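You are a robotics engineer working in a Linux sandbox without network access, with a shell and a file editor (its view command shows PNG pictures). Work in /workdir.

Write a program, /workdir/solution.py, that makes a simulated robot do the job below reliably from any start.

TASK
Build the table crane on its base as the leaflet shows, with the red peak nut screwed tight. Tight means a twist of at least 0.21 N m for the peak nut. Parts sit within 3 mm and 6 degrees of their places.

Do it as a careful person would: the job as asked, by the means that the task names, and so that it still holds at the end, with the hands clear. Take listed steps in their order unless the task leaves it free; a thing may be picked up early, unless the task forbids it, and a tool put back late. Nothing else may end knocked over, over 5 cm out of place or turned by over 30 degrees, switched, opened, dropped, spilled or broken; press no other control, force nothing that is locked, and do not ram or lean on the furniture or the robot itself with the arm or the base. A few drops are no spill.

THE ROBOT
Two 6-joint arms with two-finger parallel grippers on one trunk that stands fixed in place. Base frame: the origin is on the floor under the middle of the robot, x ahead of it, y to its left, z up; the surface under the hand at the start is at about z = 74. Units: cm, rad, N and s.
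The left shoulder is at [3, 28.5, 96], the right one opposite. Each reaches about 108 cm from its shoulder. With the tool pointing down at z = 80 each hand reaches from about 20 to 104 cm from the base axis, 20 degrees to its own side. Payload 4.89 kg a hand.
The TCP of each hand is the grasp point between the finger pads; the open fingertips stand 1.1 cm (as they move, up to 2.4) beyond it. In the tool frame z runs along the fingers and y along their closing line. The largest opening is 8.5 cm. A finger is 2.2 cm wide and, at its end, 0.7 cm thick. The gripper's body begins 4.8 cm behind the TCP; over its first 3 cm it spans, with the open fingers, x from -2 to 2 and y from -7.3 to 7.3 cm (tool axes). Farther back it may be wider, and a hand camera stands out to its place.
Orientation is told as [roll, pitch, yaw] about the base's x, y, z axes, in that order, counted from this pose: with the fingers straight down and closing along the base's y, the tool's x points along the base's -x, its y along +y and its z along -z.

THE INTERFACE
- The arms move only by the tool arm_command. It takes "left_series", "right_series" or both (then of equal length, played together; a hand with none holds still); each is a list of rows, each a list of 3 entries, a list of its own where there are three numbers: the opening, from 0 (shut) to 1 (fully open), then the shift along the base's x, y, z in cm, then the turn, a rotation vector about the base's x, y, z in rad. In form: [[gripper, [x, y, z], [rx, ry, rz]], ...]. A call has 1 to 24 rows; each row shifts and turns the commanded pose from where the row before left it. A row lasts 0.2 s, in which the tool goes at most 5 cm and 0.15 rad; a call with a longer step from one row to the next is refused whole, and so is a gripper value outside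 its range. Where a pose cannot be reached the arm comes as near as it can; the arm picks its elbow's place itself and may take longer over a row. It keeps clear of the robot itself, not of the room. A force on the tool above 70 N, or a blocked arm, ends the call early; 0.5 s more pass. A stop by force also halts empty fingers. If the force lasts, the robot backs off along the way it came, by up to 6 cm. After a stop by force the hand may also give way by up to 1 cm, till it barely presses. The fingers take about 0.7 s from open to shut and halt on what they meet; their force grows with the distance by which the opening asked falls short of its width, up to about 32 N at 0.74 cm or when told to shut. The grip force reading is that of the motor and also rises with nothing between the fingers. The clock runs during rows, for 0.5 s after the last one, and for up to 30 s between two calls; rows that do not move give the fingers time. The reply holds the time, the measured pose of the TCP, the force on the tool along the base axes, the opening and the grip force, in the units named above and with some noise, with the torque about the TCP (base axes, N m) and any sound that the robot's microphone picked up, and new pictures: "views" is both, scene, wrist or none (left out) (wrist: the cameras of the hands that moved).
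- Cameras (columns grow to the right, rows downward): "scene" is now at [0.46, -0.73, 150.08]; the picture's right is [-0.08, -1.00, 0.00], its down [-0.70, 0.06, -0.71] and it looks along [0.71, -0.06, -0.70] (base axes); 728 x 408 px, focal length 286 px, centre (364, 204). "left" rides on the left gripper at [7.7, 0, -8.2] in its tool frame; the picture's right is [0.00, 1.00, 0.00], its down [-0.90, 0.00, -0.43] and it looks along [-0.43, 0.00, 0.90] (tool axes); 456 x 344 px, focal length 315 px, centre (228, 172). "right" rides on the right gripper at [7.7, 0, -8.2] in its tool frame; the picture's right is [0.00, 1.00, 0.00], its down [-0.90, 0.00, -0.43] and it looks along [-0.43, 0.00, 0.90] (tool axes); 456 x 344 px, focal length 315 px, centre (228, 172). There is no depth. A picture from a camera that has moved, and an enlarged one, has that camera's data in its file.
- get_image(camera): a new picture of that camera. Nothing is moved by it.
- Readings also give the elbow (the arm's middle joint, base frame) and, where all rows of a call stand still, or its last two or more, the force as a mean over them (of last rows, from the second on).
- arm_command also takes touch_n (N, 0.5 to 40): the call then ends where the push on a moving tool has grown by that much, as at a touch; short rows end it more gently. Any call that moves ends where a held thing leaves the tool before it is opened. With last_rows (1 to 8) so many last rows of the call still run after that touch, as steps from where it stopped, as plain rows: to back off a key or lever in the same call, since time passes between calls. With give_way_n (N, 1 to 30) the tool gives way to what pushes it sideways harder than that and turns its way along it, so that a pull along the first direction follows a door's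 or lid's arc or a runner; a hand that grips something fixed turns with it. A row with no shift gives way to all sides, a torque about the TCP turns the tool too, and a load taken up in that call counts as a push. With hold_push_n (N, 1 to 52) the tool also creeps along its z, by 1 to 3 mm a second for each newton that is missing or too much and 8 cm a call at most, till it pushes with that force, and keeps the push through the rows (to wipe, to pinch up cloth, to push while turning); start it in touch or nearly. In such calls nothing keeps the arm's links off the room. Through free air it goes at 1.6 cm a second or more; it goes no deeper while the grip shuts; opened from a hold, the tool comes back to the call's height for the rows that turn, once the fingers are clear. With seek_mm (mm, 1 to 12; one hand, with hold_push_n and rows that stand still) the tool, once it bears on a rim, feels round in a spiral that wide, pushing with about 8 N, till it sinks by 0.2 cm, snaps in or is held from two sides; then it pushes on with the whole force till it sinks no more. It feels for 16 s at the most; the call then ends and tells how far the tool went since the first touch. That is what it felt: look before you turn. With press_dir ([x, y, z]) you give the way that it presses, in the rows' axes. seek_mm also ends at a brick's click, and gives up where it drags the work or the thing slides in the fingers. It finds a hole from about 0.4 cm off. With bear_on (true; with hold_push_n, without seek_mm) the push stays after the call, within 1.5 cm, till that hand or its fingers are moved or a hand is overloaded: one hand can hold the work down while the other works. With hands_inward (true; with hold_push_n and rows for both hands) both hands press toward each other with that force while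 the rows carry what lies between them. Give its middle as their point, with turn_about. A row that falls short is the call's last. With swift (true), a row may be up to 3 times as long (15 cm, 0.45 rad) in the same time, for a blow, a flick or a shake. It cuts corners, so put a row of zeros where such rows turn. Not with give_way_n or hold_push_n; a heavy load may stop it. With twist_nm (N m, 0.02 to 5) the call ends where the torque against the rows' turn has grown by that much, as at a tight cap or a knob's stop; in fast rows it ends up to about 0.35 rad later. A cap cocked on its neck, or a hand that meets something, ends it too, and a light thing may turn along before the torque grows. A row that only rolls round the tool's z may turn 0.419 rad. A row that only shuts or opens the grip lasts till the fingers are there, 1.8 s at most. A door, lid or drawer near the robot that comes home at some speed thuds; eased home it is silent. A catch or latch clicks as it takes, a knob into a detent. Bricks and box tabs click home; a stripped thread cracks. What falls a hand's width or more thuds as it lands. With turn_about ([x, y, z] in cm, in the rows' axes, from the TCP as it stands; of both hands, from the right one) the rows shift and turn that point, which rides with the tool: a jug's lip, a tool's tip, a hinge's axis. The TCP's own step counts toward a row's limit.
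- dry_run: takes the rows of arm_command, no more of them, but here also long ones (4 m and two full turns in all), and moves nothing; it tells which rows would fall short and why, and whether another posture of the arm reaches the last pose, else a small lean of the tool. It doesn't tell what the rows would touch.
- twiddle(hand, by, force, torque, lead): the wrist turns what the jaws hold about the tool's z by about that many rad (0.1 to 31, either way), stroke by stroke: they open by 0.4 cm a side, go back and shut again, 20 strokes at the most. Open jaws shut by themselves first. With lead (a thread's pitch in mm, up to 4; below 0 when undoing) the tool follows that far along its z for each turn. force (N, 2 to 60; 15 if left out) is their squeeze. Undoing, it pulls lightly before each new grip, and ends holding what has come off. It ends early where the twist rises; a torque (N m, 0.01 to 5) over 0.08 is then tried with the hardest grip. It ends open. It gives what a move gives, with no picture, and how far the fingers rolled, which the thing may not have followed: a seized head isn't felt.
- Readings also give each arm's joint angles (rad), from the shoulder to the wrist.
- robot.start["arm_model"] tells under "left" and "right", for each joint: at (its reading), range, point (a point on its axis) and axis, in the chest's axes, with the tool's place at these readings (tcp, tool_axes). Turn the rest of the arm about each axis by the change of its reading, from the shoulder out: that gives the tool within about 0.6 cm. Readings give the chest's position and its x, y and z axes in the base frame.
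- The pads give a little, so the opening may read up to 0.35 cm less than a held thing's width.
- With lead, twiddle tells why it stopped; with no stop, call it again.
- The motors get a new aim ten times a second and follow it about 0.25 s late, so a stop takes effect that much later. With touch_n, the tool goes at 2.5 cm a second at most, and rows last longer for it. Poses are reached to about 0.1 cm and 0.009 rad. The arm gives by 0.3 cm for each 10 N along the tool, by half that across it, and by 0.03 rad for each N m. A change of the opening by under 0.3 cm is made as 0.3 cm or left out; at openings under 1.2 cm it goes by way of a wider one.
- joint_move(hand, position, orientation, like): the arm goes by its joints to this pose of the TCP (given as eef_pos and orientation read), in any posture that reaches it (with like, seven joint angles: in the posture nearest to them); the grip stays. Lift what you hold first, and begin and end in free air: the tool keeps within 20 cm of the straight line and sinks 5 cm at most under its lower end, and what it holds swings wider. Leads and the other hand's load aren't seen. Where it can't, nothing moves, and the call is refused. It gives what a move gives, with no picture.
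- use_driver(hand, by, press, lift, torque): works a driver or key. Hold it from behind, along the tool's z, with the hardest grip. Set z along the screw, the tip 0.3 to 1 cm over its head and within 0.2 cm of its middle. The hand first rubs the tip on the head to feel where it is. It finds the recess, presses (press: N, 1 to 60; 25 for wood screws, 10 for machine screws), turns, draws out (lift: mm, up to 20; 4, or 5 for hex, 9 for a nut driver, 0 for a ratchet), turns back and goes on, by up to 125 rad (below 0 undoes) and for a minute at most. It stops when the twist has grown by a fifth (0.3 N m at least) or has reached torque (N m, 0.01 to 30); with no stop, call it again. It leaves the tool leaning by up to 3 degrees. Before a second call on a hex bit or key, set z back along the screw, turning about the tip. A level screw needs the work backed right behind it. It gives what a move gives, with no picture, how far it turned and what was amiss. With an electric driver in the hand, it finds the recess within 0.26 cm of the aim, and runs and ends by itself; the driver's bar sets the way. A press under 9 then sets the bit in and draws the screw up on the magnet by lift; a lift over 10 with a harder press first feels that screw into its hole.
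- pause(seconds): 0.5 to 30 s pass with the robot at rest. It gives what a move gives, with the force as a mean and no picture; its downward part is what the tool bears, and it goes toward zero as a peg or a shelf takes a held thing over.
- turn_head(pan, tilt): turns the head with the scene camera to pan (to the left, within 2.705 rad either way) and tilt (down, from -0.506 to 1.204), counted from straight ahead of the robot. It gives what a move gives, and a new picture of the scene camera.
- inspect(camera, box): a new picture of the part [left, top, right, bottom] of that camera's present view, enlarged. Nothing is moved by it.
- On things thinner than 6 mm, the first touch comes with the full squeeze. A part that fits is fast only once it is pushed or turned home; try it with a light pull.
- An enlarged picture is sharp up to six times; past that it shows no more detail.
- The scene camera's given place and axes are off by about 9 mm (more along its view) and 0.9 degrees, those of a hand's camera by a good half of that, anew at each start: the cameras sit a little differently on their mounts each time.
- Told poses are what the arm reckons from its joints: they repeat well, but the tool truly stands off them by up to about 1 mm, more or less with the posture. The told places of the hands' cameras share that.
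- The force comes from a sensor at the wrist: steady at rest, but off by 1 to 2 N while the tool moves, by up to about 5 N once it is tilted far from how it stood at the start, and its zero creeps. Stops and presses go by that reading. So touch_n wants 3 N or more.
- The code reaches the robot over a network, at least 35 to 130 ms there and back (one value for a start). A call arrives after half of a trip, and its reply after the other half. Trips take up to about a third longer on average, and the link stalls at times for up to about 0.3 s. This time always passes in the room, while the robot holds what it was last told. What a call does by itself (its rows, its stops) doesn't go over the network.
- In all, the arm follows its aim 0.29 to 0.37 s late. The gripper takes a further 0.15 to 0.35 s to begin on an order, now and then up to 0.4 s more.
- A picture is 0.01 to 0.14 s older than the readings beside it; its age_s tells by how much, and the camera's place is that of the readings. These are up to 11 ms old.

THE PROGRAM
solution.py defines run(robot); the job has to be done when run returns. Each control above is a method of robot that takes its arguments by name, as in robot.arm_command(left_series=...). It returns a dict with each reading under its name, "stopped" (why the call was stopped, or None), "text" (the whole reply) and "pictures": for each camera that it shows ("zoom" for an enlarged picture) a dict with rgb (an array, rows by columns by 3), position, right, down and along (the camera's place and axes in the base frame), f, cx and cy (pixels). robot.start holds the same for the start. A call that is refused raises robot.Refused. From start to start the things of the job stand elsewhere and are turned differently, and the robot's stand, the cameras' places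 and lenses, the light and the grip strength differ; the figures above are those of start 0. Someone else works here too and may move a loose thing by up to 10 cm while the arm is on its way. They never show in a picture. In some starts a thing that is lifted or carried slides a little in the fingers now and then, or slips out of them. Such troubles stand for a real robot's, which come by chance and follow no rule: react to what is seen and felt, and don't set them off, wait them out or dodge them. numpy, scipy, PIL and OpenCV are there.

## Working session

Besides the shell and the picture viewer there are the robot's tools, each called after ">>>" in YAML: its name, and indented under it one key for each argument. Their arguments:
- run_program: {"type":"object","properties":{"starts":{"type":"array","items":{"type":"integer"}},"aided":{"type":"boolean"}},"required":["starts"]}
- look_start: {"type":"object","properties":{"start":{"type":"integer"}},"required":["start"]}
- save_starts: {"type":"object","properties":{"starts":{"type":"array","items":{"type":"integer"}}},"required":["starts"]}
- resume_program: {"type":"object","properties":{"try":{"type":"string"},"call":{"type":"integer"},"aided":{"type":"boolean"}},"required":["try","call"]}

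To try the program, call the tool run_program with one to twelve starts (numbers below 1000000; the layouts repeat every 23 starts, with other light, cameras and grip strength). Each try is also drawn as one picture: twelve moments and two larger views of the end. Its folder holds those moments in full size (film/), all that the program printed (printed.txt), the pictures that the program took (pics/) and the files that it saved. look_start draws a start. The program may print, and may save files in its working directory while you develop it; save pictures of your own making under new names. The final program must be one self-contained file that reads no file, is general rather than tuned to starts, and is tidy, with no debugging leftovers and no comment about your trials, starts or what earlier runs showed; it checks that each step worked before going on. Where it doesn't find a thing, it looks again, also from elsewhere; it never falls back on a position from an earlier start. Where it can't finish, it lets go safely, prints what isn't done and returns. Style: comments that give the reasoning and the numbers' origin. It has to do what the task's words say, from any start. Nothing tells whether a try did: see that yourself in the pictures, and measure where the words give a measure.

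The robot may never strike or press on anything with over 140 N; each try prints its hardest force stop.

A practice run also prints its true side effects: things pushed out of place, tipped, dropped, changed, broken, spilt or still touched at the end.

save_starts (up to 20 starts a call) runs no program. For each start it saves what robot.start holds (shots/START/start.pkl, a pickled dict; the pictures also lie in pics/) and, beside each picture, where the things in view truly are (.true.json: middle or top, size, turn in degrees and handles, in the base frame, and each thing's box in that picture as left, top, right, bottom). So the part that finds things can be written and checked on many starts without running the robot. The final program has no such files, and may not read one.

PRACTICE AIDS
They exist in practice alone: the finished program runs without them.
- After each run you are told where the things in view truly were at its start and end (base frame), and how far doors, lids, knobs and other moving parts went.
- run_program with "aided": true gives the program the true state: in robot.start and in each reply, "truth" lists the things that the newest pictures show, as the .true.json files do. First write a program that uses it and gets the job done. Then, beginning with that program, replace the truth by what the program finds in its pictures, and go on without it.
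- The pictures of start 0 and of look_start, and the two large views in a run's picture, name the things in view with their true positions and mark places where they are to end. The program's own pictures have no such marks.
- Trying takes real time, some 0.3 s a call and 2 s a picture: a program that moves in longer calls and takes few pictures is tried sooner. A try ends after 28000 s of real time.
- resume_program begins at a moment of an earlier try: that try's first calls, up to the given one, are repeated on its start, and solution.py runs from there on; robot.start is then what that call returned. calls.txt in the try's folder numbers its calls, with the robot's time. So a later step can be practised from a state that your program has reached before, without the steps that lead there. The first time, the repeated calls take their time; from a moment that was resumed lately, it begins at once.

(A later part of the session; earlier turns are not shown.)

>>> run_program:
  starts: [20,21,22,72,73,74,75]

```text
start 20: the program ran to its end; ended at 1018 s after 435 calls; force stops 0; side effects: none; picture: runs/029_start20/film.png
truly, at the start (base frame, cm): crane base middle [83.6, -5.0, 75.9], turned -90.0 degrees; ballast slab middle [76.3, 19.9, 74.8], turned 80.0 degrees; ballast slab middle [99.9, 20.3, 74.8], turned -144.0 degrees; ballast slab middle [71.7, -20.0, 74.8], turned 131.0 degrees; ballast slab middle [88.1, 21.6, 74.8], turned 41.0 degrees; mast section middle [76.3, 8.0, 77.3], turned 116.0 degrees; mast section middle [87.5, -27.7, 77.3], turned -56.0 degrees; mast section middle [65.6, -38.1, 77.3], turned 9.0 degrees; slewing deck middle [74.2, -41.3, 76.7], turned -142.0 degrees; crane jib middle [97.9, -12.1,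 75.1], turned -79.0 degrees; crane cab middle [82.4, -18.9, 75.5], turned 155.0 degrees; counterweight middle [68.7, 5.0, 75.5], turned -122.0 degrees; counterweight middle [65.8, 26.9, 75.5], turned -109.0 degrees; crane winch middle [85.6, 12.2, 75.5], turned 101.0 degrees; hook block middle [84.5, -48.1, 74.9], turned 167.0 degrees; peak nut middle [96.5, -35.4, 75.3], turned 101.0 degrees
truly, at the end (base frame, cm): crane base middle [82.4, -5.0, 75.9], turned -90.0 degrees; ballast slab middle [82.4, 0.8, 75.8], turned 90.0 degrees; ballast slab middle [82.4, 0.8, 77.4], turned -90.0 degrees; ballast slab middle [82.4, -10.8, 75.8], turned 90.0 degrees; ballast slab middle [82.4, -10.9, 77.4], turned 90.0 degrees; mast section middle [82.4, -5.0, 78.9], turned 89.0 degrees; mast section middle [82.4, -5.0, 89.7], turned -90.0 degrees; mast section middle [82.4, -5.0, 84.3], turned -1.0 degrees; slewing deck middle [81.1, -4.9, 94.5], turned -90.0 degrees; crane jib middle [82.4, -8.5, 95.2], turned -91.0 degrees; crane cab middle [78.5, -4.9, 95.6], turned 90.0 degrees; counterweight middle [82.6, 5.8, 96.0], turned -90.0 degrees; counterweight middle [82.5, 4.0, 96.0], turned 89.0 degrees; crane winch middle [82.5, 0.8, 96.0], turned 89.0 degrees; hook block middle [82.2, -22.4, 93.4], turned 176.0 degrees; peak nut middle [82.4, -4.9, 98.5], turned -171.0 degrees
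Step 9: the jib does not go in.
The crane is built and its nut is tight.

start 21: the program ran to its end; ended at 925 s after 384 calls; force stops 0; side effects: none; picture: runs/029_start21/film.png
truly, at the start (base frame, cm): crane base middle [77.6, -5.0, 75.9], turned -103.0 degrees; ballast slab middle [63.9, 7.5, 74.8], turned 172.0 degrees; ballast slab middle [65.6, 29.0, 74.8], turned -10.0 degrees; ballast slab middle [82.0, 47.7, 74.8], turned -157.0 degrees; ballast slab middle [79.1, 20.0, 74.8], turned -173.0 degrees; mast section middle [96.5, -21.3, 77.3], turned 81.0 degrees; mast section middle [70.2, -19.4, 77.3], turned 4.0 degrees; mast section middle [71.8, -42.1, 77.3], turned -164.0 degrees; slewing deck middle [92.4, -37.4, 76.7], turned -46.0 degrees; crane jib middle [92.9, 5.1, 75.1], turned -76.0 degrees; crane cab middle [74.4, -30.1, 75.5], turned 93.0 degrees; counterweight middle [91.7, 35.4, 75.5], turned -154.0 degrees; counterweight middle [74.4, 8.8, 75.5], turned -104.0 degrees; crane winch middle [87.1, 35.8, 75.5], turned -23.0 degrees; hook block middle [62.9, -21.7, 74.9], turned -49.0 degrees; peak nut middle [77.4, -18.6, 75.3], turned -90.0 degrees
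truly, at the end (base frame, cm): crane base middle [77.6, -5.0, 75.9], turned -103.0 degrees; ballast slab middle [76.4, -10.7, 75.8], turned 77.0 degrees; ballast slab middle [79.0, 0.6, 77.4], turned -103.0 degrees; ballast slab middle [76.4, -10.7, 77.4], turned -103.0 degrees; ballast slab middle [79.0, 0.6, 75.8], turned -103.0 degrees; mast section middle [77.6, -5.0, 89.7], turned 76.0 degrees; mast section middle [77.6, -5.0, 78.9], turned -14.0 degrees; mast section middle [77.6, -5.0, 84.3], turned 165.0 degrees; slewing deck middle [76.3, -4.7, 94.5], turned -103.0 degrees; crane jib middle [76.8, -8.5, 95.2], turned -103.0 degrees; crane cab middle [73.8, -4.2, 95.6], turned 77.0 degrees; counterweight middle [80.1, 5.5, 96.0], turned 77.0 degrees; counterweight middle [79.7, 3.7, 96.0], turned 77.0 degrees; crane winch middle [78.9, 0.5, 96.0], turned -103.0 degrees; hook block middle [73.7, -22.1, 93.4], turned -26.0 degrees; peak nut middle [77.6, -5.0, 98.5], turned 66.0 degrees
Step 3: the slab is not as wide between the fingers as it should be.
The crane is built and its nut is tight.

start 22: the program ran to its end; ended at 918 s after 379 calls; force stops 0; side effects: none; picture: runs/029_start22/film.png
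truly, at the start (base frame, cm): crane base middle [72.7, -30.3, 75.9], turned -171.0 degrees; ballast slab middle [74.2, -14.4, 74.8], turned -167.0 degrees; ballast slab middle [76.2, 16.5, 74.8], turned 85.0 degrees; ballast slab middle [64.1, 12.7, 74.8], turned -107.0 degrees; ballast slab middle [73.7, 0.2, 74.8], turned -126.0 degrees; mast section middle [73.4, -48.0, 77.3], turned -27.0 degrees; mast section middle [63.0, -12.8, 77.3], turned 112.0 degrees; mast section middle [89.5, -24.0, 77.3], turned -16.0 degrees; slewing deck middle [91.3, -46.3, 76.7], turned -76.0 degrees; crane jib middle [93.1, -2.6, 75.1], turned -110.0 degrees; crane cab middle [64.8, -42.5, 75.5], turned -50.0 degrees; counterweight middle [78.6, 7.4, 75.5], turned 165.0 degrees; counterweight middle [68.1, 20.2, 75.5], turned 131.0 degrees; crane winch middle [92.9, 19.2, 75.5], turned 20.0 degrees; hook block middle [81.7, -17.7, 74.9], turned -7.0 degrees; peak nut middle [60.2, -34.3, 75.3], turned -176.0 degrees
truly, at the end (base frame, cm): crane base middle [72.7, -30.3, 75.9], turned -171.0 degrees; ballast slab middle [67.0, -31.3, 77.4], turned -170.0 degrees; ballast slab middle [78.4, -29.4, 77.4], turned 9.0 degrees; ballast slab middle [67.0, -31.3, 75.8], turned -170.0 degrees; ballast slab middle [78.4, -29.4, 75.8], turned -171.0 degrees; mast section middle [72.7, -30.3, 84.3], turned 10.0 degrees; mast section middle [72.7, -30.3, 78.9], turned 99.0 degrees; mast section middle [72.7, -30.3, 89.7], turned 10.0 degrees; slewing deck middle [72.5, -29.0, 94.5], turned -169.0 degrees; crane jib middle [69.2, -30.9, 95.2], turned -170.0 degrees; crane cab middle [72.0, -26.5, 95.6], turned -169.0 degrees; counterweight middle [83.4, -28.5, 96.0], turned -170.0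 degrees; counterweight middle [81.5, -28.8, 96.0], turned -170.0 degrees; crane winch middle [78.4, -29.3, 96.0], turned 10.0 degrees; hook block middle [55.5, -33.2, 93.4], turned 112.0 degrees; peak nut middle [72.7, -30.3, 98.5], turned 104.0 degrees
Step 10: the nut has left the fingers.
The crane is built and its nut is tight.

start 72: the program ran to its end; ended at 1137 s after 463 calls; force stops 0; side effects: none; picture: runs/029_start72/film.png
truly, at the start (base frame, cm): crane base middle [82.6, -3.9, 75.9], turned -83.0 degrees; ballast slab middle [64.8, 30.0, 74.8], turned -73.0 degrees; ballast slab middle [65.1, 21.8, 74.8], turned -86.0 degrees; ballast slab middle [80.0, 27.5, 74.8], turned 68.0 degrees; ballast slab middle [74.1, 12.3, 74.8], turned 173.0 degrees; mast section middle [84.1, -40.3, 77.3], turned -36.0 degrees; mast section middle [93.5, -19.0, 77.3], turned 95.0 degrees; mast section middle [74.4, -39.5, 77.3], turned -142.0 degrees; slewing deck middle [71.1, -24.3, 76.7], turned 141.0 degrees; crane jib middle [98.3, 10.4, 75.1], turned 91.0 degrees; crane cab middle [85.9, -19.2, 75.5], turned 130.0 degrees; counterweight middle [94.9, 32.9, 75.5], turned 131.0 degrees; counterweight middle [83.0, 12.6, 75.5], turned -44.0 degrees; crane winch middle [89.4, 28.1, 75.5], turned 40.0 degrees; hook block middle [68.0, 2.3, 74.9], turned -2.0 degrees; peak nut middle [66.7, -36.7, 75.3], turned 25.0 degrees
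truly, at the end (base frame, cm): crane base middle [81.3, -4.0, 75.9], turned -83.0 degrees; ballast slab middle [80.6, 1.7, 75.8], turned -83.0 degrees; ballast slab middle [82.1, -9.7, 75.8], turned 97.0 degrees; ballast slab middle [80.6, 1.7, 77.4], turned 97.0 degrees; ballast slab middle [82.0, -9.8, 77.4], turned 97.0 degrees; mast section middle [81.3, -4.0, 78.9], turned 7.0 degrees; mast section middle [92.3, 0.7, 76.5], turned 146.0 degrees; mast section middle [89.3, -3.9, 77.0], turned -34.0 degrees; slewing deck middle [91.0, 9.2, 77.7], turned -46.0 degrees; crane jib middle [93.6, 6.9, 76.0], turned -46.0 degrees; crane cab middle [101.7, 15.5, 75.5], turned 83.0 degrees; counterweight middle [89.8, 24.9, 74.6], turned -40.0 degrees; counterweight middle [71.0, 16.1, 75.5], turned -90.0 degrees; crane winch middle [104.5, 18.3, 75.4], turned -90.0 degrees; hook block middle [103.0, -3.4, 75.2], turned 138.0 degrees; peak nut middle [93.4, 11.7, 75.4], turned -168.0 degrees
Step 1: the slab has left the fingers.
Step 1: the slab has left the fingers.
Step 15: the counterweight is no longer where it was.
Step 15: the jib is not where it was.
Step 15: the deck is no longer in its place.
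Gave up: the tower has fallen with the jib screwed on. Not built in: deck, jib, nut, winch, cab, hook, counterweight, counterweight. The nut is tight.

start 73: the program ran to its end; ended at 896 s after 386 calls; force stops 0; side effects: none; picture: runs/029_start73/film.png
truly, at the start (base frame, cm): crane base middle [77.2, -6.7, 75.9], turned -28.0 degrees; ballast slab middle [71.7, 21.5, 74.8], turned -111.0 degrees; ballast slab middle [67.5, 37.4, 74.8], turned 25.0 degrees; ballast slab middle [83.1, 15.2, 74.8], turned -163.0 degrees; ballast slab middle [80.1, 32.9, 74.8], turned 172.0 degrees; mast section middle [62.4, -5.4, 77.3], turned -78.0 degrees; mast section middle [61.8, -18.6, 77.3], turned -110.0 degrees; mast section middle [66.3, -37.7, 77.3], turned 123.0 degrees; slewing deck middle [76.2, -26.0, 76.7], turned 167.0 degrees; crane jib middle [94.6, 0.8, 75.1], turned -103.0 degrees; crane cab middle [89.8, -19.5, 75.5], turned -75.0 degrees; counterweight middle [75.9, 7.5, 75.5], turned -18.0 degrees; counterweight middle [72.0, 9.6, 75.5], turned 44.0 degrees; crane winch middle [61.9, 11.6, 75.5], turned 21.0 degrees; hook block middle [67.5, -20.7, 74.9], turned -1.0 degrees; peak nut middle [84.2, -39.1, 75.3], turned -174.0 degrees
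truly, at the end (base frame, cm): crane base middle [77.2, -6.7, 75.9], turned -28.0 degrees; ballast slab middle [82.3, -9.4, 75.8], turned -28.0 degrees; ballast slab middle [82.3, -9.4, 77.4], turned 152.0 degrees; ballast slab middle [72.1, -3.9, 75.8], turned -29.0 degrees; ballast slab middle [72.1, -3.9, 77.4], turned 152.0 degrees; mast section middle [77.2, -6.7, 84.3], turned -119.0 degrees; mast section middle [77.2, -6.7, 78.9], turned -119.0 degrees; mast section middle [77.2, -6.7, 89.7], turned 152.0 degrees; slewing deck middle [76.6, -7.9, 94.5], turned -28.0 degrees; crane jib middle [80.3, -8.4, 95.2], turned -28.0 degrees; crane cab middle [75.3, -10.2, 95.6], turned -28.0 degrees; counterweight middle [69.2, -2.5, 96.0], turned -28.0 degrees; counterweight middle [67.7, -1.6, 96.0], turned -29.0 degrees; crane winch middle [72.1, -4.0, 96.0], turned -29.0 degrees; hook block middle [92.7, -15.0, 93.4], turned 86.0 degrees; peak nut middle [77.2, -6.7, 98.5], turned -105.0 degrees
The crane is built and its nut is tight.

start 74: the program ran to its end; ended at 883 s after 376 calls; force stops 0; side effects: none; picture: runs/029_start74/film.png
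truly, at the start (base frame, cm): crane base middle [65.9, -2.3, 75.9], turned -88.0 degrees; ballast slab middle [67.6, 15.8, 74.8], turned 169.0 degrees; ballast slab middle [79.3, 15.0, 74.8], turned 85.0 degrees; ballast slab middle [68.4, 41.6, 74.8], turned 59.0 degrees; ballast slab middle [77.4, 25.1, 74.8], turned -168.0 degrees; mast section middle [66.1, -39.0, 77.3], turned 97.0 degrees; mast section middle [102.1, -24.1, 77.3], turned 107.0 degrees; mast section middle [93.6, -26.1, 77.3], turned 110.0 degrees; slewing deck middle [92.8, -12.4, 76.7], turned -157.0 degrees; crane jib middle [93.9, 18.7, 75.1], turned 86.0 degrees; crane cab middle [78.0, -8.7, 75.5], turned -50.0 degrees; counterweight middle [65.9, 26.3, 75.5], turned -154.0 degrees; counterweight middle [101.1, 38.2, 75.5], turned 29.0 degrees; crane winch middle [59.6, 43.1, 75.5], turned -136.0 degrees; hook block middle [83.4, -18.8, 74.9], turned 82.0 degrees; peak nut middle [81.5, 1.2, 75.3], turned 44.0 degrees
truly, at the end (base frame, cm): crane base middle [65.9, -2.3, 75.9], turned -88.0 degrees; ballast slab middle [65.7, 3.5, 75.8], turned 92.0 degrees; ballast slab middle [66.1, -8.1, 75.8], turned 92.0 degrees; ballast slab middle [66.1, -8.2, 77.4], turned 92.0 degrees; ballast slab middle [65.6, 3.5, 77.4], turned -88.0 degrees; mast section middle [65.9, -2.3, 78.9], turned 91.0 degrees; mast section middle [65.9, -2.3, 89.7], turned 91.0 degrees; mast section middle [65.9, -2.3, 84.3], turned 91.0 degrees; slewing deck middle [64.5, -2.4, 94.5], turned -88.0 degrees; crane jib middle [66.0, -6.0, 95.2], turned -88.0 degrees; crane cab middle [62.0, -2.5, 95.6], turned -89.0 degrees; counterweight middle [65.6, 6.5, 96.0], turned 92.0 degrees; counterweight middle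 [65.6, 8.3, 96.0], turned -88.0 degrees; crane winch middle [65.7, 3.4, 96.0], turned 92.0 degrees; hook block middle [66.5, -19.8, 93.4], turned -168.0 degrees; peak nut middle [65.9, -2.3, 98.5], turned 49.0 degrees
Step 2: the slab has left the fingers.
The crane is built and its nut is tight.

start 75: the program ran to its end; ended at 918 s after 378 calls; force stops 0; side effects: none; picture: runs/029_start75/film.png
truly, at the start (base frame, cm): crane base middle [73.3, 3.8, 75.9], turned -180.0 degrees; ballast slab middle [66.6, 45.0, 74.8], turned -157.0 degrees; ballast slab middle [77.7, 34.4, 74.8], turned 7.0 degrees; ballast slab middle [81.7, 18.4, 74.8], turned -61.0 degrees; ballast slab middle [100.4, 30.6, 74.8], turned 97.0 degrees; mast section middle [78.0, -37.2, 77.3], turned -60.0 degrees; mast section middle [67.8, -8.7, 77.3], turned 171.0 degrees; mast section middle [98.0, -30.9, 77.3], turned 86.0 degrees; slewing deck middle [76.1, -26.2, 76.7], turned 110.0 degrees; crane jib middle [92.3, -0.5, 75.1], turned -91.0 degrees; crane cab middle [63.7, -35.8, 75.5], turned 3.0 degrees; counterweight middle [87.3, 26.7, 75.5], turned -50.0 degrees; counterweight middle [62.8, 25.3, 75.5], turned -120.0 degrees; crane winch middle [90.5, 20.6, 75.5], turned 121.0 degrees; hook block middle [76.3, -15.0, 74.9], turned -154.0 degrees; peak nut middle [86.0, 3.5, 75.3], turned 83.0 degrees
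truly, at the end (base frame, cm): crane base middle [73.3, 3.8, 75.9], turned -180.0 degrees; ballast slab middle [79.1, 3.9, 75.8], turned -179.0 degrees; ballast slab middle [67.6, 3.8, 77.4], turned 0.0 degrees; ballast slab middle [67.5, 3.8, 75.8], turned -180.0 degrees; ballast slab middle [79.2, 3.8, 77.4], turned 0.0 degrees; mast section middle [73.4, 3.8, 84.3], turned -90.0 degrees; mast section middle [73.4, 3.8, 78.9], turned -180.0 degrees; mast section middle [73.4, 3.8, 89.7], turned 91.0 degrees; slewing deck middle [73.4, 5.1, 94.5], turned -180.0 degrees; crane jib middle [69.9, 3.8, 95.2], turned -180.0 degrees; crane cab middle [73.5, 7.7, 95.6], turned 0.0 degrees; counterweight middle [84.2, 3.9, 96.0], turned 0.0 degrees; counterweight middle [82.5, 3.8, 96.0], turned -180.0 degrees; crane winch middle [79.1, 3.8, 96.0], turned -180.0 degrees; hook block middle [56.0, 3.8, 93.4], turned 78.0 degrees; peak nut middle [73.5, 3.8, 98.5], turned 161.0 degrees
Step 2: the slab has left the fingers.
Step 7: the mast is no longer where it was.
Step 9: the jib has left the fingers.
Step 12: the cab is not as wide between the fingers as it should be.
The crane is built and its nut is tight.
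```

View /workdir/runs/029_start72/film.png

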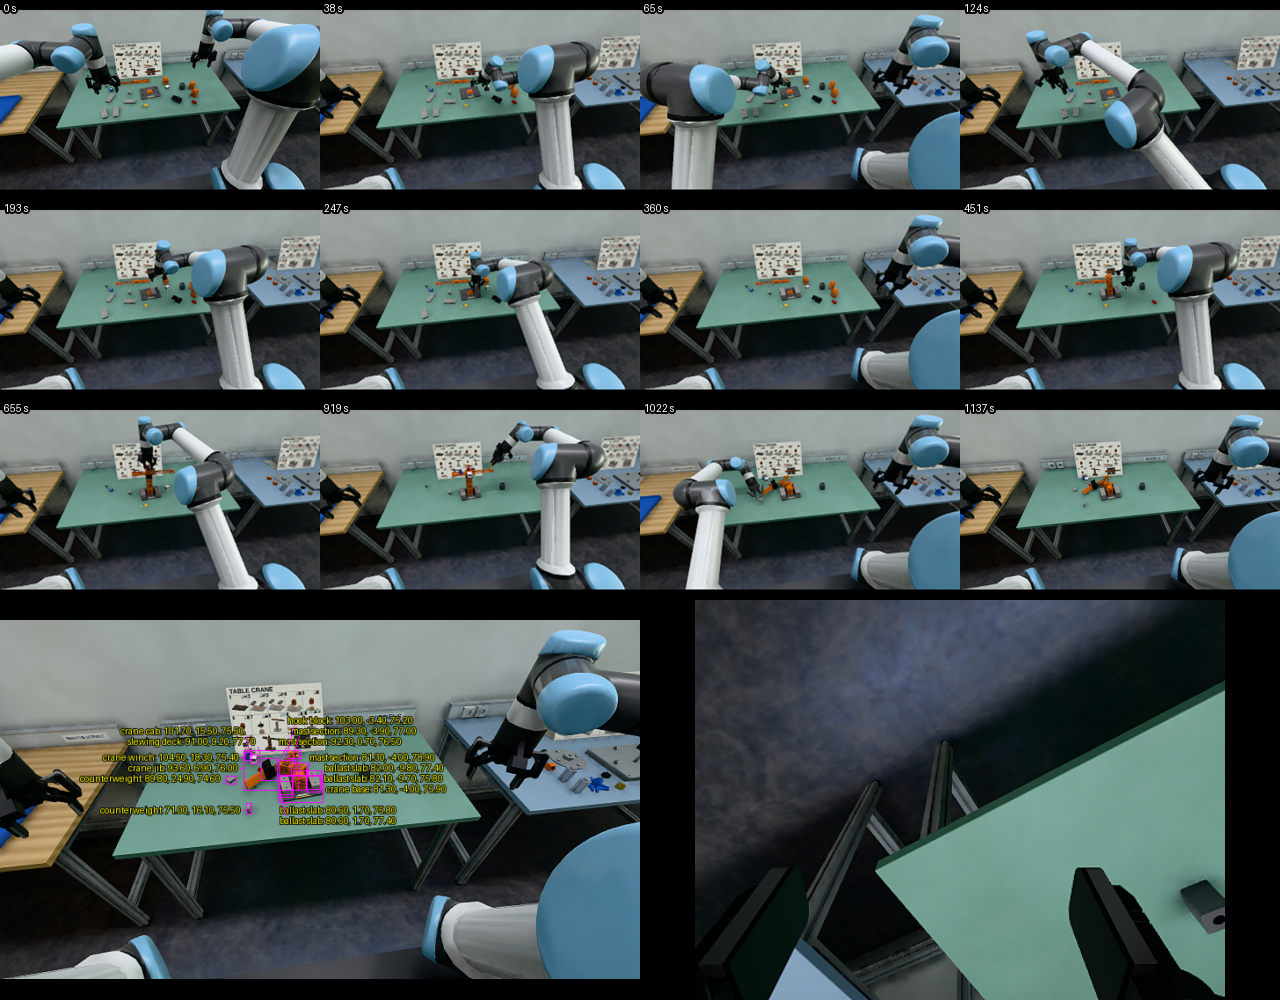

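```bash
cd /workdir && ls runs/029_start72 runs/029_start72/film && ls runs/029_start72/pics | tail -150 | grep png | tr '\n' ' ' && sed -n 385,463p runs/029_start72/calls.txt | cut -c1-230
```

```text
runs/029_start72:
calls.txt
film
film.png
pics
printed.txt
solution.py

runs/029_start72/film:
00_0s.png
01_38s.png
02_65s.png
03_124s.png
04_193s.png
05_247s.png
06_360s.png
07_451s.png
08_655s.png
09_919s.png
10_1022s.png
11_1137s.png
296_right.png 300_right.png 304_right.png 308_right.png 311_right.png 314_right.png 316_right.png 318_right.png 326_right.png 328_right.png 331_left.png 336_left.png 338_left.png 341_left.png 343_left.png 346_left.png 349_left.png 352_right.png 356_right.png 358_right.png 361_right.png 363_right.png 366_right.png 368_right.png 371_right.png 377_right.png 379_right.png 381_right.png 384_right.png 388_right.png 390_right.png 392_right.png 396_right.png 400_right.png 402_right.png 404_right.png 407_right.png 409_right.png 411_right.png 414_right.png 416_right.png 419_left.png 424_left.png 426_left.png 429_left.png 431_left.png 434_left.png 436_left.png 438_left.png 440_left.png 442_left.png 444_left.png 449_left.png 453_left.png 455_left.png 459_left.png 461_left.png 464_left.png 468_left.png 470_left.png 473_left.png 477_left.png 479_left.png 483_left.png 487_left.png 489_left.png 492_left.png 496_left.png 498_left.png 500_left.png 504_left.png 506_left.png 508_left.png 510_left.png 513_left.png 385 990.6 s get_image
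386 993.3 s arm_command
387 993.4 s get_image
388 997.0 s arm_command
389 997.1 s get_image
390 1001.2 s arm_command
391 1001.4 s get_image
392 1005.4 s arm_command
393 1005.5 s get_image
394 1013.2 s arm_command
395 1013.3 s get_image
396 1016.7 s arm_command
397 1018.1 s arm_command
398 1022.3 s arm_command
399 1022.4 s get_image
400 1026.4 s arm_command
401 1027.8 s arm_command
402 1030.0 s arm_command
403 1030.1 s get_image
404 1033.6 s arm_command
405 1033.7 s get_image
406 1037.1 s arm_command
407 1038.7 s arm_command
408 1044.2 s arm_command
409 1044.3 s get_image
410 1046.0 s arm_command
411 1046.1 s get_image
412 1047.9 s arm_command
413 1050.7 s arm_command
414 1050.8 s get_image
415 1054.5 s arm_command
416 1055.8 s arm_command
417 1057.2 s arm_command
418 1057.3 s get_image
419 1059.0 s arm_command
420 1059.1 s get_image
421 1060.9 s arm_command
422 1063.7 s arm_command
423 1063.8 s get_image
424 1067.6 s arm_command
425 1068.8 s arm_command
426 1070.2 s arm_command
427 1070.3 s get_image
428 1072.1 s arm_command
429 1072.2 s get_image
430 1074.0 s arm_command
431 1076.8 s arm_command
432 1076.9 s get_image
433 1080.8 s arm_command
434 1082.0 s arm_command
435 1083.4 s arm_command
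436 1083.5 s get_image
437 1085.4 s arm_command
438 1085.5 s get_image
439 1087.3 s arm_command
440 1090.1 s arm_command
441 1090.2 s get_image
442 1094.0 s arm_command
443 1095.2 s arm_command
444 1096.8 s arm_command
445 1096.9 s get_image
446 1098.8 s arm_command
447 1098.8 s get_image
448 1102.5 s arm_command
449 1102.6 s get_image
450 1106.3 s arm_command
451 1107.7 s arm_command
452 1109.7 s arm_command
453 1109.9 s get_image
454 1112.8 s arm_command
455 1112.8 s get_image
456 1115.5 s arm_command
457 1115.6 s get_image
458 1121.8 s arm_command
459 1121.9 s get_image
460 1125.7 s arm_command
461 1129.4 s arm_command
462 1129.5 s get_image
463 1136.6 s arm_command
```

```bash
cd /workdir && sed -n 335,386p runs/029_start72/calls.txt | tr '\n' ';' ; echo; cat runs/029_start72/pics/404_right.json | head -c 900; echo; grep -c get_image runs/029_start72/calls.txt; ls runs/029_start72/pics/*.png | wc -l; cat dev/sheet.py; python - <<'EOF'
import glob
P=sorted(glob.glob('/workdir/runs/029_start72/pics/*.png'))[3:]
C=[l.split() for l in open('/workdir/runs/029_start72/calls.txt') if 'get_image' in l]
print(len(P),len(C))
for p,c in list(zip(P,C))[-62:-25]: print(p[-13:],c[:2],end='; ')
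EOF
```

```text
335 895.5 s arm_command;336 899.9 s arm_command;337 900.0 s get_image;338 903.5 s arm_command;339 905.0 s arm_command;340 906.3 s arm_command;341 906.4 s get_image;342 909.1 s arm_command;343 909.2 s get_image;344 912.3 s arm_command;345 912.4 s get_image;346 914.3 s arm_command;347 918.7 s arm_command;348 918.8 s get_image;349 922.2 s arm_command;350 923.8 s arm_command;351 925.1 s arm_command;352 925.1 s get_image;353 928.0 s arm_command;354 928.1 s get_image;355 930.7 s arm_command;356 930.8 s get_image;357 932.7 s arm_command;358 937.3 s arm_command;359 937.4 s get_image;360 943.7 s arm_command;361 943.8 s get_image;362 950.2 s arm_command;363 950.3 s get_image;364 952.6 s arm_command;365 954.7 s arm_command;366 954.8 s get_image;367 957.4 s arm_command;368 957.5 s get_image;369 962.8 s arm_command;370 966.8 s arm_command;371 966.9 s get_image;372 970.4 s arm_command;373 971.8 s arm_command;374 976.0 s arm_command;375 976.1 s get_image;376 977.8 s arm_command;377 977.9 s get_image;378 979.7 s arm_command;379 982.5 s arm_command;380 982.6 s get_image;381 985.5 s arm_command;382 985.6 s get_image;383 988.3 s arm_command;384 990.5 s arm_command;385 990.6 s get_image;386 993.3 s arm_command;
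{"position": [84.99, -33.46, 105.3], "right": [-0.9928, -0.1198, -0.0026], "down": [-0.0534, 0.4228, 0.9046], "along": [-0.1074, 0.8983, -0.4262], "f": 314.6, "cx": 228.0, "cy": 172.0, "age_s": 0.04}
156
159
import sys
from PIL import Image, ImageDraw
import numpy as np
def sheet(files,out,cols=4,gamma=1.0,scale=1.0):
    ims=[Image.open(f).convert('RGB') if isinstance(f,str) else Image.fromarray(f) for f in files]
    if scale!=1: ims=[i.resize((int(i.width*scale),int(i.height*scale)),Image.LANCZOS) for i in ims]
    w=max(i.width for i in ims);h=max(i.height for i in ims)
    W=Image.new('RGB',(w*min(cols,len(ims)),h*((len(ims)+cols-1)//cols)))
    for k,i in enumerate(ims):
        if gamma!=1: i=Image.fromarray((255*(np.asarray(i)/255.)**gamma).astype('uint8'))
        if isinstance(files[k],str): ImageDraw.Draw(i).text((3,3),files[k].split('/')[-1],fill=(255,255,0))
        W.paste(i,((k%cols)*w,(k//cols)*h))
    W.save(out)
if __name__=='__main__':
    sheet(sys.argv[4:],sys.argv[1],int(sys.argv[2]),float(sys.argv[3]))
156 156
/341_left.png ['296', '816.1']; /343_left.png ['298', '818.5']; /346_left.png ['301', '822.6']; /349_left.png ['303', '825.4']; 352_right.png ['306', '836.0']; 356_right.png ['310', '847.7']; 358_right.png ['312', '849.4']; 361_right.png ['315', '853.9']; 363_right.png ['317', '856.9']; 366_right.png ['320', '861.4']; 368_right.png ['322', '863.4']; 371_right.png ['324', '869.9']; 377_right.png ['330', '887.3']; 379_right.png ['332', '889.2']; 381_right.png ['334', '892.4']; 384_right.png ['337', '900.0']; 388_right.png ['341', '906.4']; 390_right.png ['343', '909.2']; 392_right.png ['345', '912.4']; 396_right.png ['348', '918.8']; 400_right.png ['352', '925.1']; 402_right.png ['354', '928.1']; 404_right.png ['356', '930.8']; 407_right.png ['359',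 '937.4']; 409_right.png ['361', '943.8']; 411_right.png ['363', '950.3']; 414_right.png ['366', '954.8']; 416_right.png ['368', '957.5']; /419_left.png ['371', '966.9']; /424_left.png ['375', '976.1']; /426_left.png ['377', '977.9']; /429_left.png ['380', '982.6']; /431_left.png ['382', '985.6']; /434_left.png ['385', '990.6']; /436_left.png ['387', '993.4']; /438_left.png ['389', '997.1']; /440_left.png ['391', '1001.4']; 
```

```bash
cd /workdir/runs/029_start72/pics && python /workdir/dev/sheet.py /workdir/pics/o.png 4 1.0 411_right.png 414_right.png 416_right.png 419_left.png 424_left.png 426_left.png 429_left.png 431_left.png 434_left.png 436_left.png 438_left.png 440_left.png 442_left.png 444_left.png 449_left.png 453_left.png && echo ok
```

```text
ok
```

View /workdir/pics/o.png

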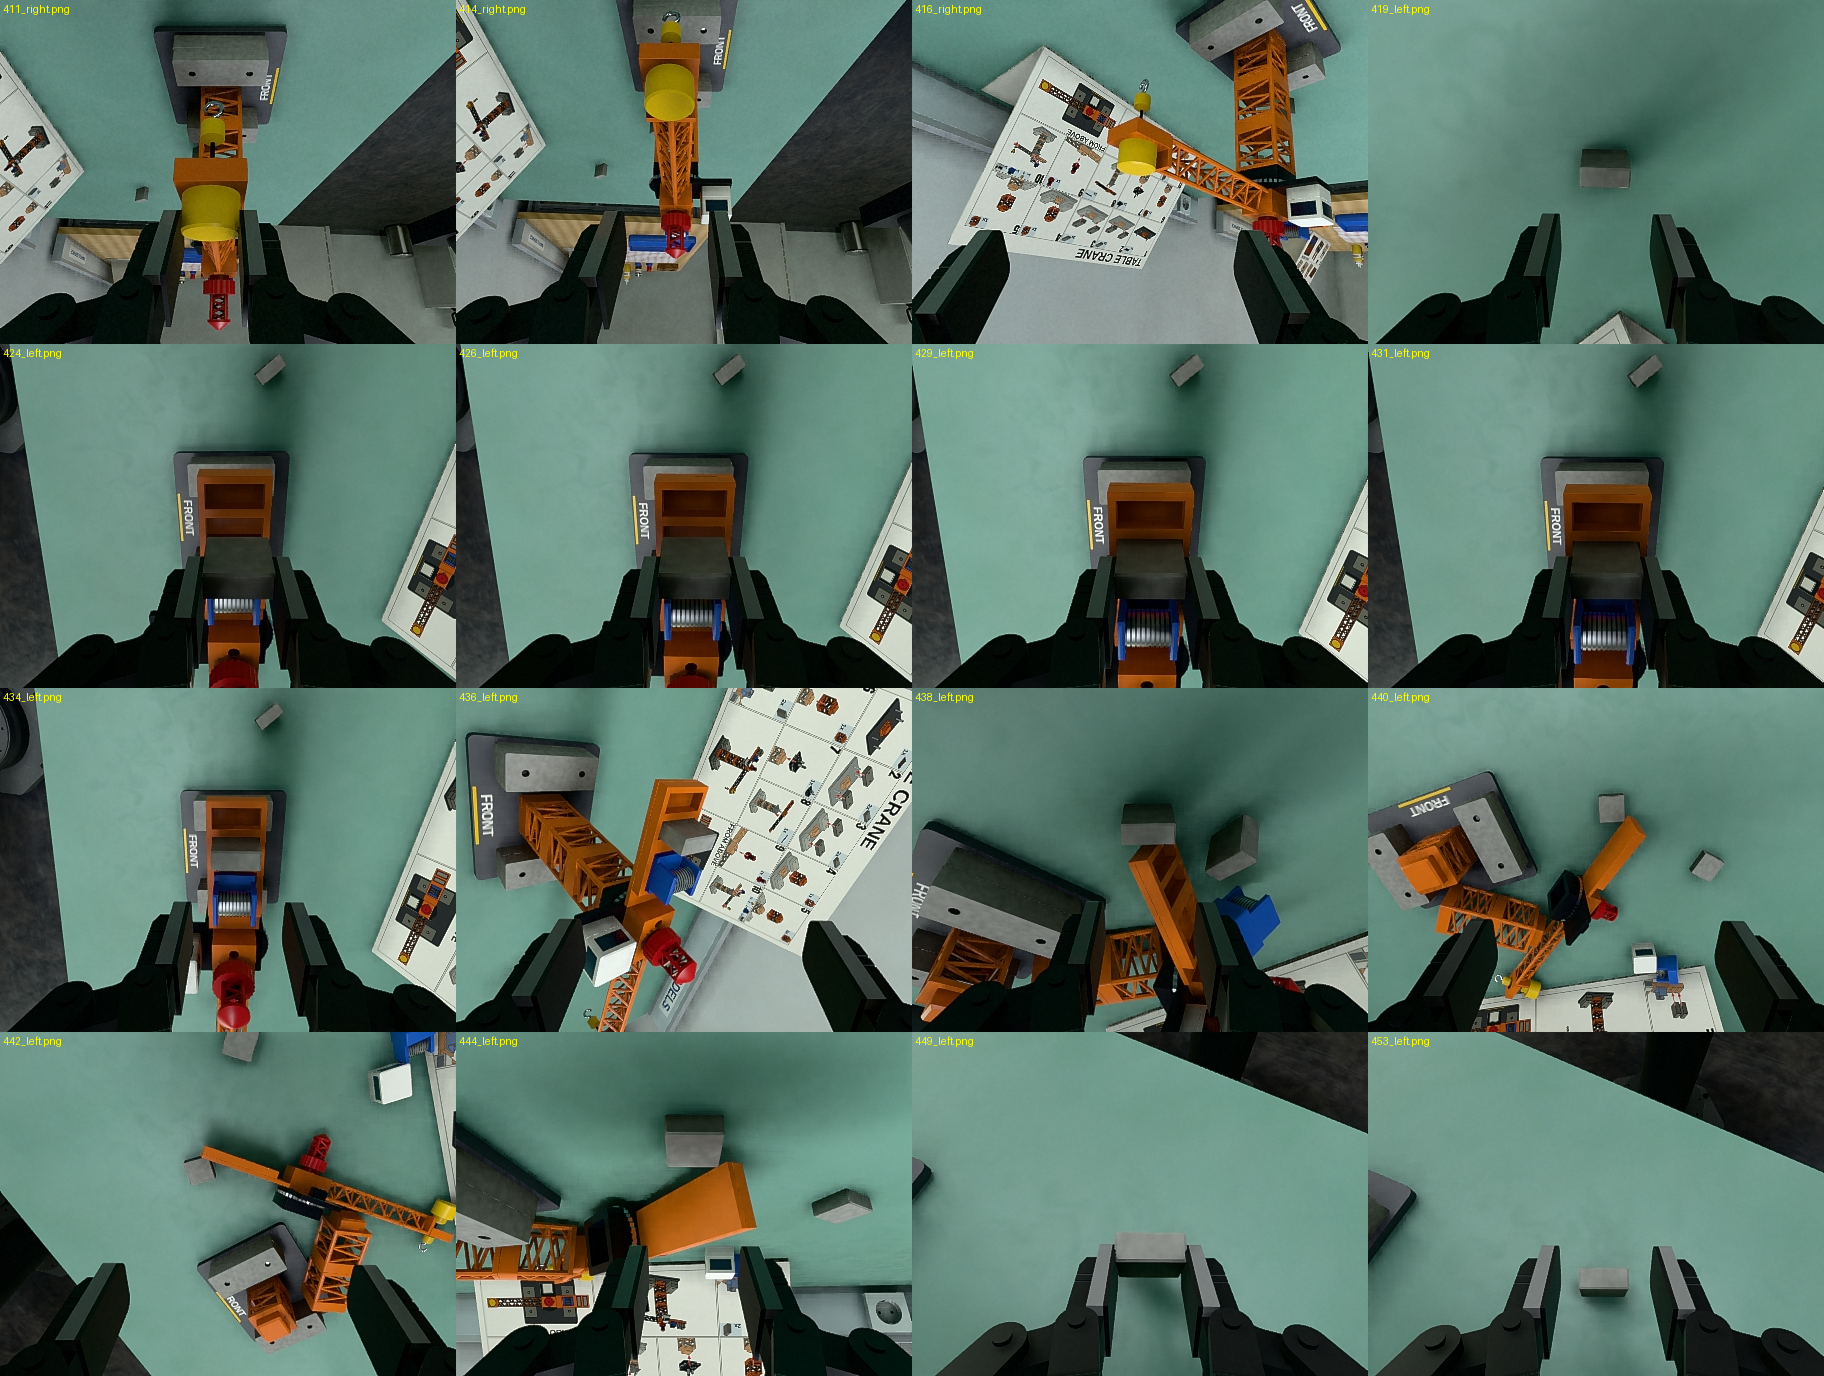

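```bash
cd /workdir && sed -n 1,130p src/i_watch.py && cat src/c_body.py
```

```text
# ------------------------------------------------------- moving and watching

# Tool poses for a survey by the left hand, as (x, y, z, inward tilt); the right hand's are their mirror images.
# From 33 cm up each picture covers 55 x 40 cm of the table, and together they cover all that the hands reach.
SURVEY = [(64, 36, 34, 12 * DEG), (80, 36, 32, 0), (76, 6, 32, 0), (64, 6, 34, 12 * DEG)]


class Watcher:
    """Moves the hands, one at a time, and keeps the picture of the world up to date."""

    def __init__(self, world, hands):
        self.world, self.hands = world, hands
        self.active = hands[0]

    def go(self, hand, T, gap=None, lift=0.):
        """Moves a hand to T on a free way, which begins straight up by lift.  The other hand goes to its rest first."""
        for other in self.hands:
            if other is not hand and apart(other.tool, other.rest)[0] > 3:
                self.travel(other, other.rest)
        # The fingers open on the way, if they have room for that from its start.
        if gap and self.world.hand_room(hand.arm, hand.tool[None], gap, self.world.things)[0] > .5:
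            hand.opening = gap / FULL_GAP
        self.travel(hand, T, lift)
        if gap and hand.opening != gap / FULL_GAP:
            hand.set_gap(gap)

    def travel(self, hand, T, lift=0.):
        world, things, load = self.world, self.world.others(hand.holds), hand.load
        # A part that is taken off a pin or out of a hole has to come up all the way first.
        while hand.holds and 0 < lift < 6 and world.room(apply(shifted(hand.tool, lift * UP), load[:, :3])[None], load[:, 3], things)[0] < 0:
            lift += 1
        start = shifted(hand.tool, lift * UP) if hand.holds else backed(hand.tool, lift)
        legs = find_way(world, hand.arm, start, T, max(hand.gap, hand.opening * FULL_GAP), things, load)
        if legs is None:
            raise Trouble('the %s hand has no free way' % hand.side)
        self.active = hand
        stopped = hand.follow([line(hand.tool, start)] * (lift > 0) + legs)
        if stopped or apart(hand.tool, T)[0] > 1:
            raise Trouble('the %s hand was held up on its way: %s' % (hand.side, stopped))

    def outlooks(self, hand, point, distance):
        """The free tool poses from which a hand's camera sees a point at a distance."""
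        world, arm = self.world, hand.arm
        leans = [(0, 0)] + list(itertools.product(np.array([15, 30, 45]) * DEG, np.arange(8) * 45 * DEG))
        leans = [(math.sin(t) * math.cos(a), math.sin(t) * math.sin(a), -math.cos(t)) for t, a in leans]
        z, rolls = np.repeat(leans, 13, 0), np.tile(np.linspace(-2.7, 2.7, 13), len(leans))
        tools = arm.tools(point - 10 * z, z, rolls)
        # A little above the picture's middle the fingers hide nothing.
        tools[:, :3, 3] = point - tools[:, :3, :3] @ apply(hand.mount, distance * unit([[0, -.08, 1]]))[0]
        tools = tools[(arm.spare(tools) > 1) & (tools[:, 2, 3] > world.table + LOOSE_HEIGHT + 4)]
        return tools[world.hand_room(arm, tools, FULL_GAP, world.things) > 2] if len(tools) else tools

    def look_at(self, hand, point, distance, *stances):
        """Views of a point from a distance.  Each stance is a wrist roll and an outward tilt; the hand comes as near to it as it can."""
        tools, views = self.outlooks(hand, point, distance), []
        for roll, tilt in stances if len(tools) else ():
            wanted = math.sin(tilt) * unit((point - hand.arm.root) * [1, 1, 0]) - math.cos(tilt) * UP
            wanted = hand.arm.tools(point[None], wanted[None], np.array([roll]))[0]
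            self.go(hand, min(tools, key=lambda T: apart(T, wanted)[1]), FULL_GAP)
            views.append(hand.look())
        return views

    def look_along(self, hand, point, axis):
        """A close view of a point within about 45 degrees of a level axis, with as small a turn of the hand as will do."""
        tools = self.outlooks(hand, point, 20)
        if not len(tools):
            return []
        self.go(hand, max(tools, key=lambda T: min(abs(unit((T @ hand.mount)[:3, 3] - point) @ axis), .7) - .15 * apart(T, hand.tool)[1]), FULL_GAP)
        return [hand.look()]

    def backdrop(self, hand):
        """A tool pose near the present one, from which the least is seen behind the held part."""
        world, things = self.world, self.world.others(hand.holds)
        tools = shifted(hand.tool, grid((0, -8, 8), (0, -8, 8), (4, 9)))
        risks = world.risk(hand.holds.shape, np.vstack([hand.tool[:3, 3], tools[:, :3, 3]]))
        tools = tools[(hand.arm.spare(tools) > LEAST_SPARE) & (risks[1:] < risks[0] + 1)
                      & (world.hand_room(hand.arm, tools, hand.gap, things, hand.load) > WAY_ROOM)]
        # The line of sight past the part, which widens as the part's outline does.
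        far = np.arange(1.3, 4, .1)
        behind = CAMERA + np.outer(far, apply(inverse(hand.grip), hand.holds.shape.middle[None])[0] - CAMERA)
        return max(tools, key=lambda T: world.room(apply(T, behind)[None], 1.5 * far, things, -99)[0] - .1 * apart(T, hand.tool)[0],
                   default=shifted(hand.tool, LIFT * UP))

    def survey(self, hand, yaw=0.):
        """Views of a hand's half of the table."""
        views = []
        for x, y, z, tilt in SURVEY:
            at = [x, y if hand.side == 'left' else -y, self.world.table + z]
            T = pose(at, turn([0, tilt, 0]) @ turn(yaw * UP) @ FINGERS_DOWN)
            if self.world.hand_room(hand.arm, T[None], FULL_GAP, self.world.things)[0] > 2:
                self.go(hand, T, FULL_GAP)
                views.append(hand.look())
        return views

    def vantage(self, hand, T, gap, thing, point, heights):
        """A tool pose near T, raised by one of the heights, from which a thing's edges round a point show well."""
        world = self.world
        shifts = grid((-6, -3, 0, 3, 6), (-6, -3, 0, 3, 6), heights)
        shifts = shifts[np.argsort(np.linalg.norm(shifts - heights[0] * UP, axis=1), kind='stable')]
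        tools = shifted(T, shifts)
        tools = tools[hand.arm.spare(tools) > LEAST_SPARE]
        if len(tools):
            tools = tools[world.hand_room(hand.arm, tools, gap, world.others(hand.holds), hand.load) > .8]
        best, most = shifted(T, min(heights[0], LIFT) * UP), -1
        for rank, tool in enumerate(tools[:25]):
            held = [Thing(hand.holds.shape, tool @ inverse(hand.grip))] if hand.holds else []
            marks = Marks(Sight(View(hand, tool, gap), world.others(thing, hand.holds) + held), thing.shape, thing.pose)
            hidden = held and world.blocks_view(tool[None], world.others(hand.holds))[0]
            # Edges count by their length and nearness to the point, and have to run both ways in the picture.
            weights = marks.lengths / (1 + (np.linalg.norm(apply(thing.pose, marks.points) - point, axis=1) / 5) ** 4)
            merit = min(np.linalg.eigvalsh(marks.normals.T * weights @ marks.normals)[0] / 90, 1) - .015 * rank - .5 * bool(hidden)
            if merit > most:
                best, most = tool, merit
            if most > .985 - .015 * rank:
                break
        return best

    def sights(self, views, *apart_from):
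        return [Sight(view, self.world.others(*apart_from)) for view in views]

    def nearer_first(self, point):
        """The hands in the order in which they are asked to look at a point.  Changing hands takes time."""
        return sorted(self.hands, key=lambda hand: length(hand.arm.root - point) - 25 * (hand is self.active))

    def get_bearings(self, yaw):
        """Surveys the table with the hands turned by yaw, calibrates the cameras on the base and finds the parts."""
        world = self.world
        world.things = []
        views = [view for hand in self.hands for view in self.survey(hand, yaw)]
        self.place_leaflet(views)
# --------------------------------------------------------- the robot's body

FULL_GAP = 8.53    # the gap that the fingers read when told to open fully
SLACK = .5         # room between each pad and the part as the fingers go round it
# Fingers straight down, closing along the base's y: the zero of the told orientations.
FINGERS_DOWN = np.diag([-1., 1., -1.])
CAMERA = np.array([7.7, 0, -8.2])    # in the tool frame


def fingertip(gap):
    """How far the tips stand beyond the TCP.  Each finger swings on a link of 5.7 cm."""
    return math.sqrt(5.7 ** 2 - (gap / 2 - .6) ** 2) - 3.28


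def chain(a, b, radius, xs=(0,)):
    """Balls along a link from a to b, given as (y, z) in the tool frame."""
    steps = np.linspace(0, 1, int(math.dist(a, b) / (1.3 * radius)) + 2)
    return [(x, *(np.array(a) * (1 - t) + np.array(b) * t), radius) for t in steps for x in xs]


def pad_balls(gap):
    """Balls (x, y, z, radius) that fill both pads: 2.2 wide, 3.75 long, 0.7 thick at the end and 1 behind it."""
    y, tip = gap / 2, fingertip(gap)
    one = np.array(chain((y + .37, tip - .33), (y + .37, tip - .6), .37, (-.77, -.26, .26, .77))
                   + chain((y + .52, tip - 1.1), (y + .55, tip - 3.5), .52, (-.62, 0, .62)))
    return np.vstack([one, one * [1, -1, 1, 1]])


def gripper_balls(gap):
    """Balls that fill the rest of the gripper, measured in side views of it."""
    y, tip = gap / 2, fingertip(gap)
    knuckle, corner = (y + .65, tip - 4.3), (y + 2.4, tip - 4.8)
    elbow = (5.4 + .11 * gap, -6.1 - .28 * gap)
    one = np.array(chain(knuckle, (1.3, -7.6), .65, (-1.3, 0, 1.3)) + chain(knuckle, corner, .7, (-.7, .7))
                   + chain(corner, elbow, .8, (-1, 0, 1)) + chain(elbow, (3, -8.3), .9))
    palm = [(x, y, -5.9, 1.15) for x in (-.9, .9) for y in (-1.5, 0, 1.5)] + [(0, -2, -8, 2.2), (0, 2, -8, 2.2)]
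    barrel = [(2.3 * math.cos(t), 2.3 * math.sin(t), -11, 1.6) for t in np.arange(8) * math.pi / 4]
    barrel += [(0, 0, z, 4.2) for z in (-14, -17, -20)]
    cameras = [(8.3, 0, -9.5, 2.1), (5.5, 0, -11.3, 1.2)] + [(-4.3, y, z, 1.4) for y in (-.8, .8) for z in (-9, -11)]
    return np.vstack([one, one * [1, -1, 1, 1], palm, barrel, cameras])


class Grip:
    """A way to hold a part: the tool's pose in the part's frame."""

    def __init__(self, tool, width, cost):
        self.tool, self.width, self.cost = tool, width, cost
        self.pitch = math.acos(np.clip(-tool[2, 2], -1, 1))
        self.open = width + 2 * SLACK


def list_grips(shape):
    """Grips on each pair of faces, from all sides and at several depths."""
    grips = []
    for axis, middle, half, cost in shape.faces:
        width, tip = 2 * half[axis], fingertip(2 * half[axis])
        spots = middle + grid(*[[0] if k == axis else spread(half[k] - .05, .12) for k in range(3)])
        # A good grip has 3.5 cm^2 of the face under the pads, or all of a smaller one.
        size = 4 * np.prod(half) / half[axis]
        enough = min(3.5 / size, 1)
        balls = np.vstack([pad_balls(width + 2 * SLACK), gripper_balls(width)])
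        start = -UP if axis < 2 else np.array([1., 0, 0])
        # A half turn of the part stands in for a half turn of the hand.
        signs = (1,) if shape.turns > 1 and axis < 2 else (1, -1)
        for sign, angle in itertools.product(signs, np.arange(-170, 181, 10) * DEG):
            y = sign * np.eye(3)[axis]
            z = turn(angle * y) @ start
            R = np.c_[np.cross(y, z), y, z]
            # The small round parts need the pads off centre, to keep their corners off the table when tilted.
            # So does a counterweight, as centred pads would pass within 0.1 cm of the other one.
            slides = (0, -.35, .35) if shape.round and 25 * DEG < abs(angle) < 65 * DEG else (0,)
            slides = (-.4, .4) if shape.name == 'counterweight' and axis == 1 else slides
            for depth, slide in itertools.product((1.3, .9, .55, .25, 0, -.3), slides):
                tool = pose(middle + R @ [slide, 0, depth - tip], R)
                local = apply(inverse(tool), spots)
                under = (np.abs(local[:, 0]) < 1.1) & (local[:, 2] < tip) & (local[:, 2] > tip - 3.75)
                share = min(under.mean() / enough, 1)
                if share < (.7 if size < 1.3 else .37):
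                    continue
                points = apply(tool, balls[:, :3])
                if min((prism_distance(points - p[:3], p[3:6], p[6]) - balls[:, 3]).min() for p in shape.prisms) > .25:
                    # Seen along its axis, a round part doesn't show how it leans in the fingers.
                    blind = shape.round and abs(unit(apply(tool, [CAMERA])[0] - middle)[2]) > .9
                    grips.append(Grip(tool, width, cost + 1 - share + .05 * abs(depth - .9) + .1 * abs(slide) + .6 * blind))
    return grips


class Arm:
    """The arm's links, from the robot's own model.  The elbow stays up and the wrist points outward."""

    def __init__(self, start, side):
        model, chest = start['arm_model'][side], np.array(start['chest position'])
        root, shoulder, _, elbow, wrist1, wrist2, wrist3 = np.array(model['point']) + chest
        across = np.array(model['axis'][1])
        self.root = root
        self.offsets = [(p - root) @ across for p in (shoulder, elbow, wrist2)]
        self.upper = length(np.cross(elbow - shoulder, across))
        self.fore = length(np.cross(wrist1 - elbow, across))
        z = np.array(model['tool_axes'][2])
        self.wrist = length(np.cross(wrist3 - wrist2, z))
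        self.hand = (np.array(model['tcp']) + chest - wrist2) @ z
        self.roll_limit = model['range'][6][1] - .08

    def frame(self, p, z):
        """For tools at p pointing along z: the wrist's centre, the arm plane's normal, the wrist link's direction."""
        centre = p - self.hand * z
        d = centre - self.root
        far = np.maximum(np.hypot(d[:, 0], d[:, 1]), 20)
        heading = np.arctan2(d[:, 1], d[:, 0]) - np.arcsin(self.offsets[2] / far)
        across = np.c_[-np.sin(heading), np.cos(heading), 0 * heading]
        return centre, across, unit(np.cross(z, across))

    def rolls(self, T):
        """The last joint's angle: zero with the camera on the robot's side."""
        link = self.frame(T[:, :3, 3], T[:, :3, 2])[2]
        return np.arctan2((link * T[:, :3, 1]).sum(1), -(link * T[:, :3, 0]).sum(1))

    def tools(self, p, z, roll):
        link = self.frame(p, z)[2]
        side = np.cross(link, z)
        c, s = np.cos(roll)[:, None], np.sin(roll)[:, None]
        return pose(p, np.stack([s * side - c * link, c * side + s * link, z], 2))

    def spare(self, T):
        """How much farther the arm could stretch; negative also where the wrist can't take the pose."""
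        centre, across, link = self.frame(T[:, :3, 3], T[:, :3, 2])
        span = np.linalg.norm(centre - self.wrist * link - self.offsets[2] * across - self.root, axis=1)
        # Within 30 degrees of the plane's normal the wrist swings wildly for small turns of the tool.
        wrist_ok = (np.abs((T[:, :3, 2] * across).sum(1)) < .87) & (np.abs(self.rolls(T)) < self.roll_limit)
        return np.where(wrist_ok & (span > 25), self.upper + self.fore - span, -1.)

    def balls(self, T):
        """Centres (poses x balls x 3) and radii of balls that cover the arm from the elbow to the wrist."""
        centre, across, link = self.frame(T[:, :3, 3], T[:, :3, 2])
        second = centre - self.wrist * link
        first = second + (self.offsets[1] - self.offsets[2]) * across
        shoulder = self.root + self.offsets[1] * across
        span = np.linalg.norm(first - shoulder, axis=1, keepdims=True)
        out = (first - shoulder) / span
        along = np.minimum((span ** 2 + self.upper ** 2 - self.fore ** 2) / (2 * span), self.upper)
        elbow = shoulder + along * out + np.sqrt(self.upper ** 2 - along ** 2) * np.cross(out, across)
        inward = unit(second - first)
        centres = [centre, centre - 2.5 * T[:, :3, 2], centre - 5 * link, second, second - 2.5 * link,
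                   first - 2.5 * inward, first + 4 * inward, first + 8 * inward]
        centres += [first + t * (elbow - first) for t in np.linspace(0, 1, 10)]
        return np.stack(centres, 1), np.r_[np.full(8, 4.8), np.linspace(4.8, 5.5, 9), 7.5]
```

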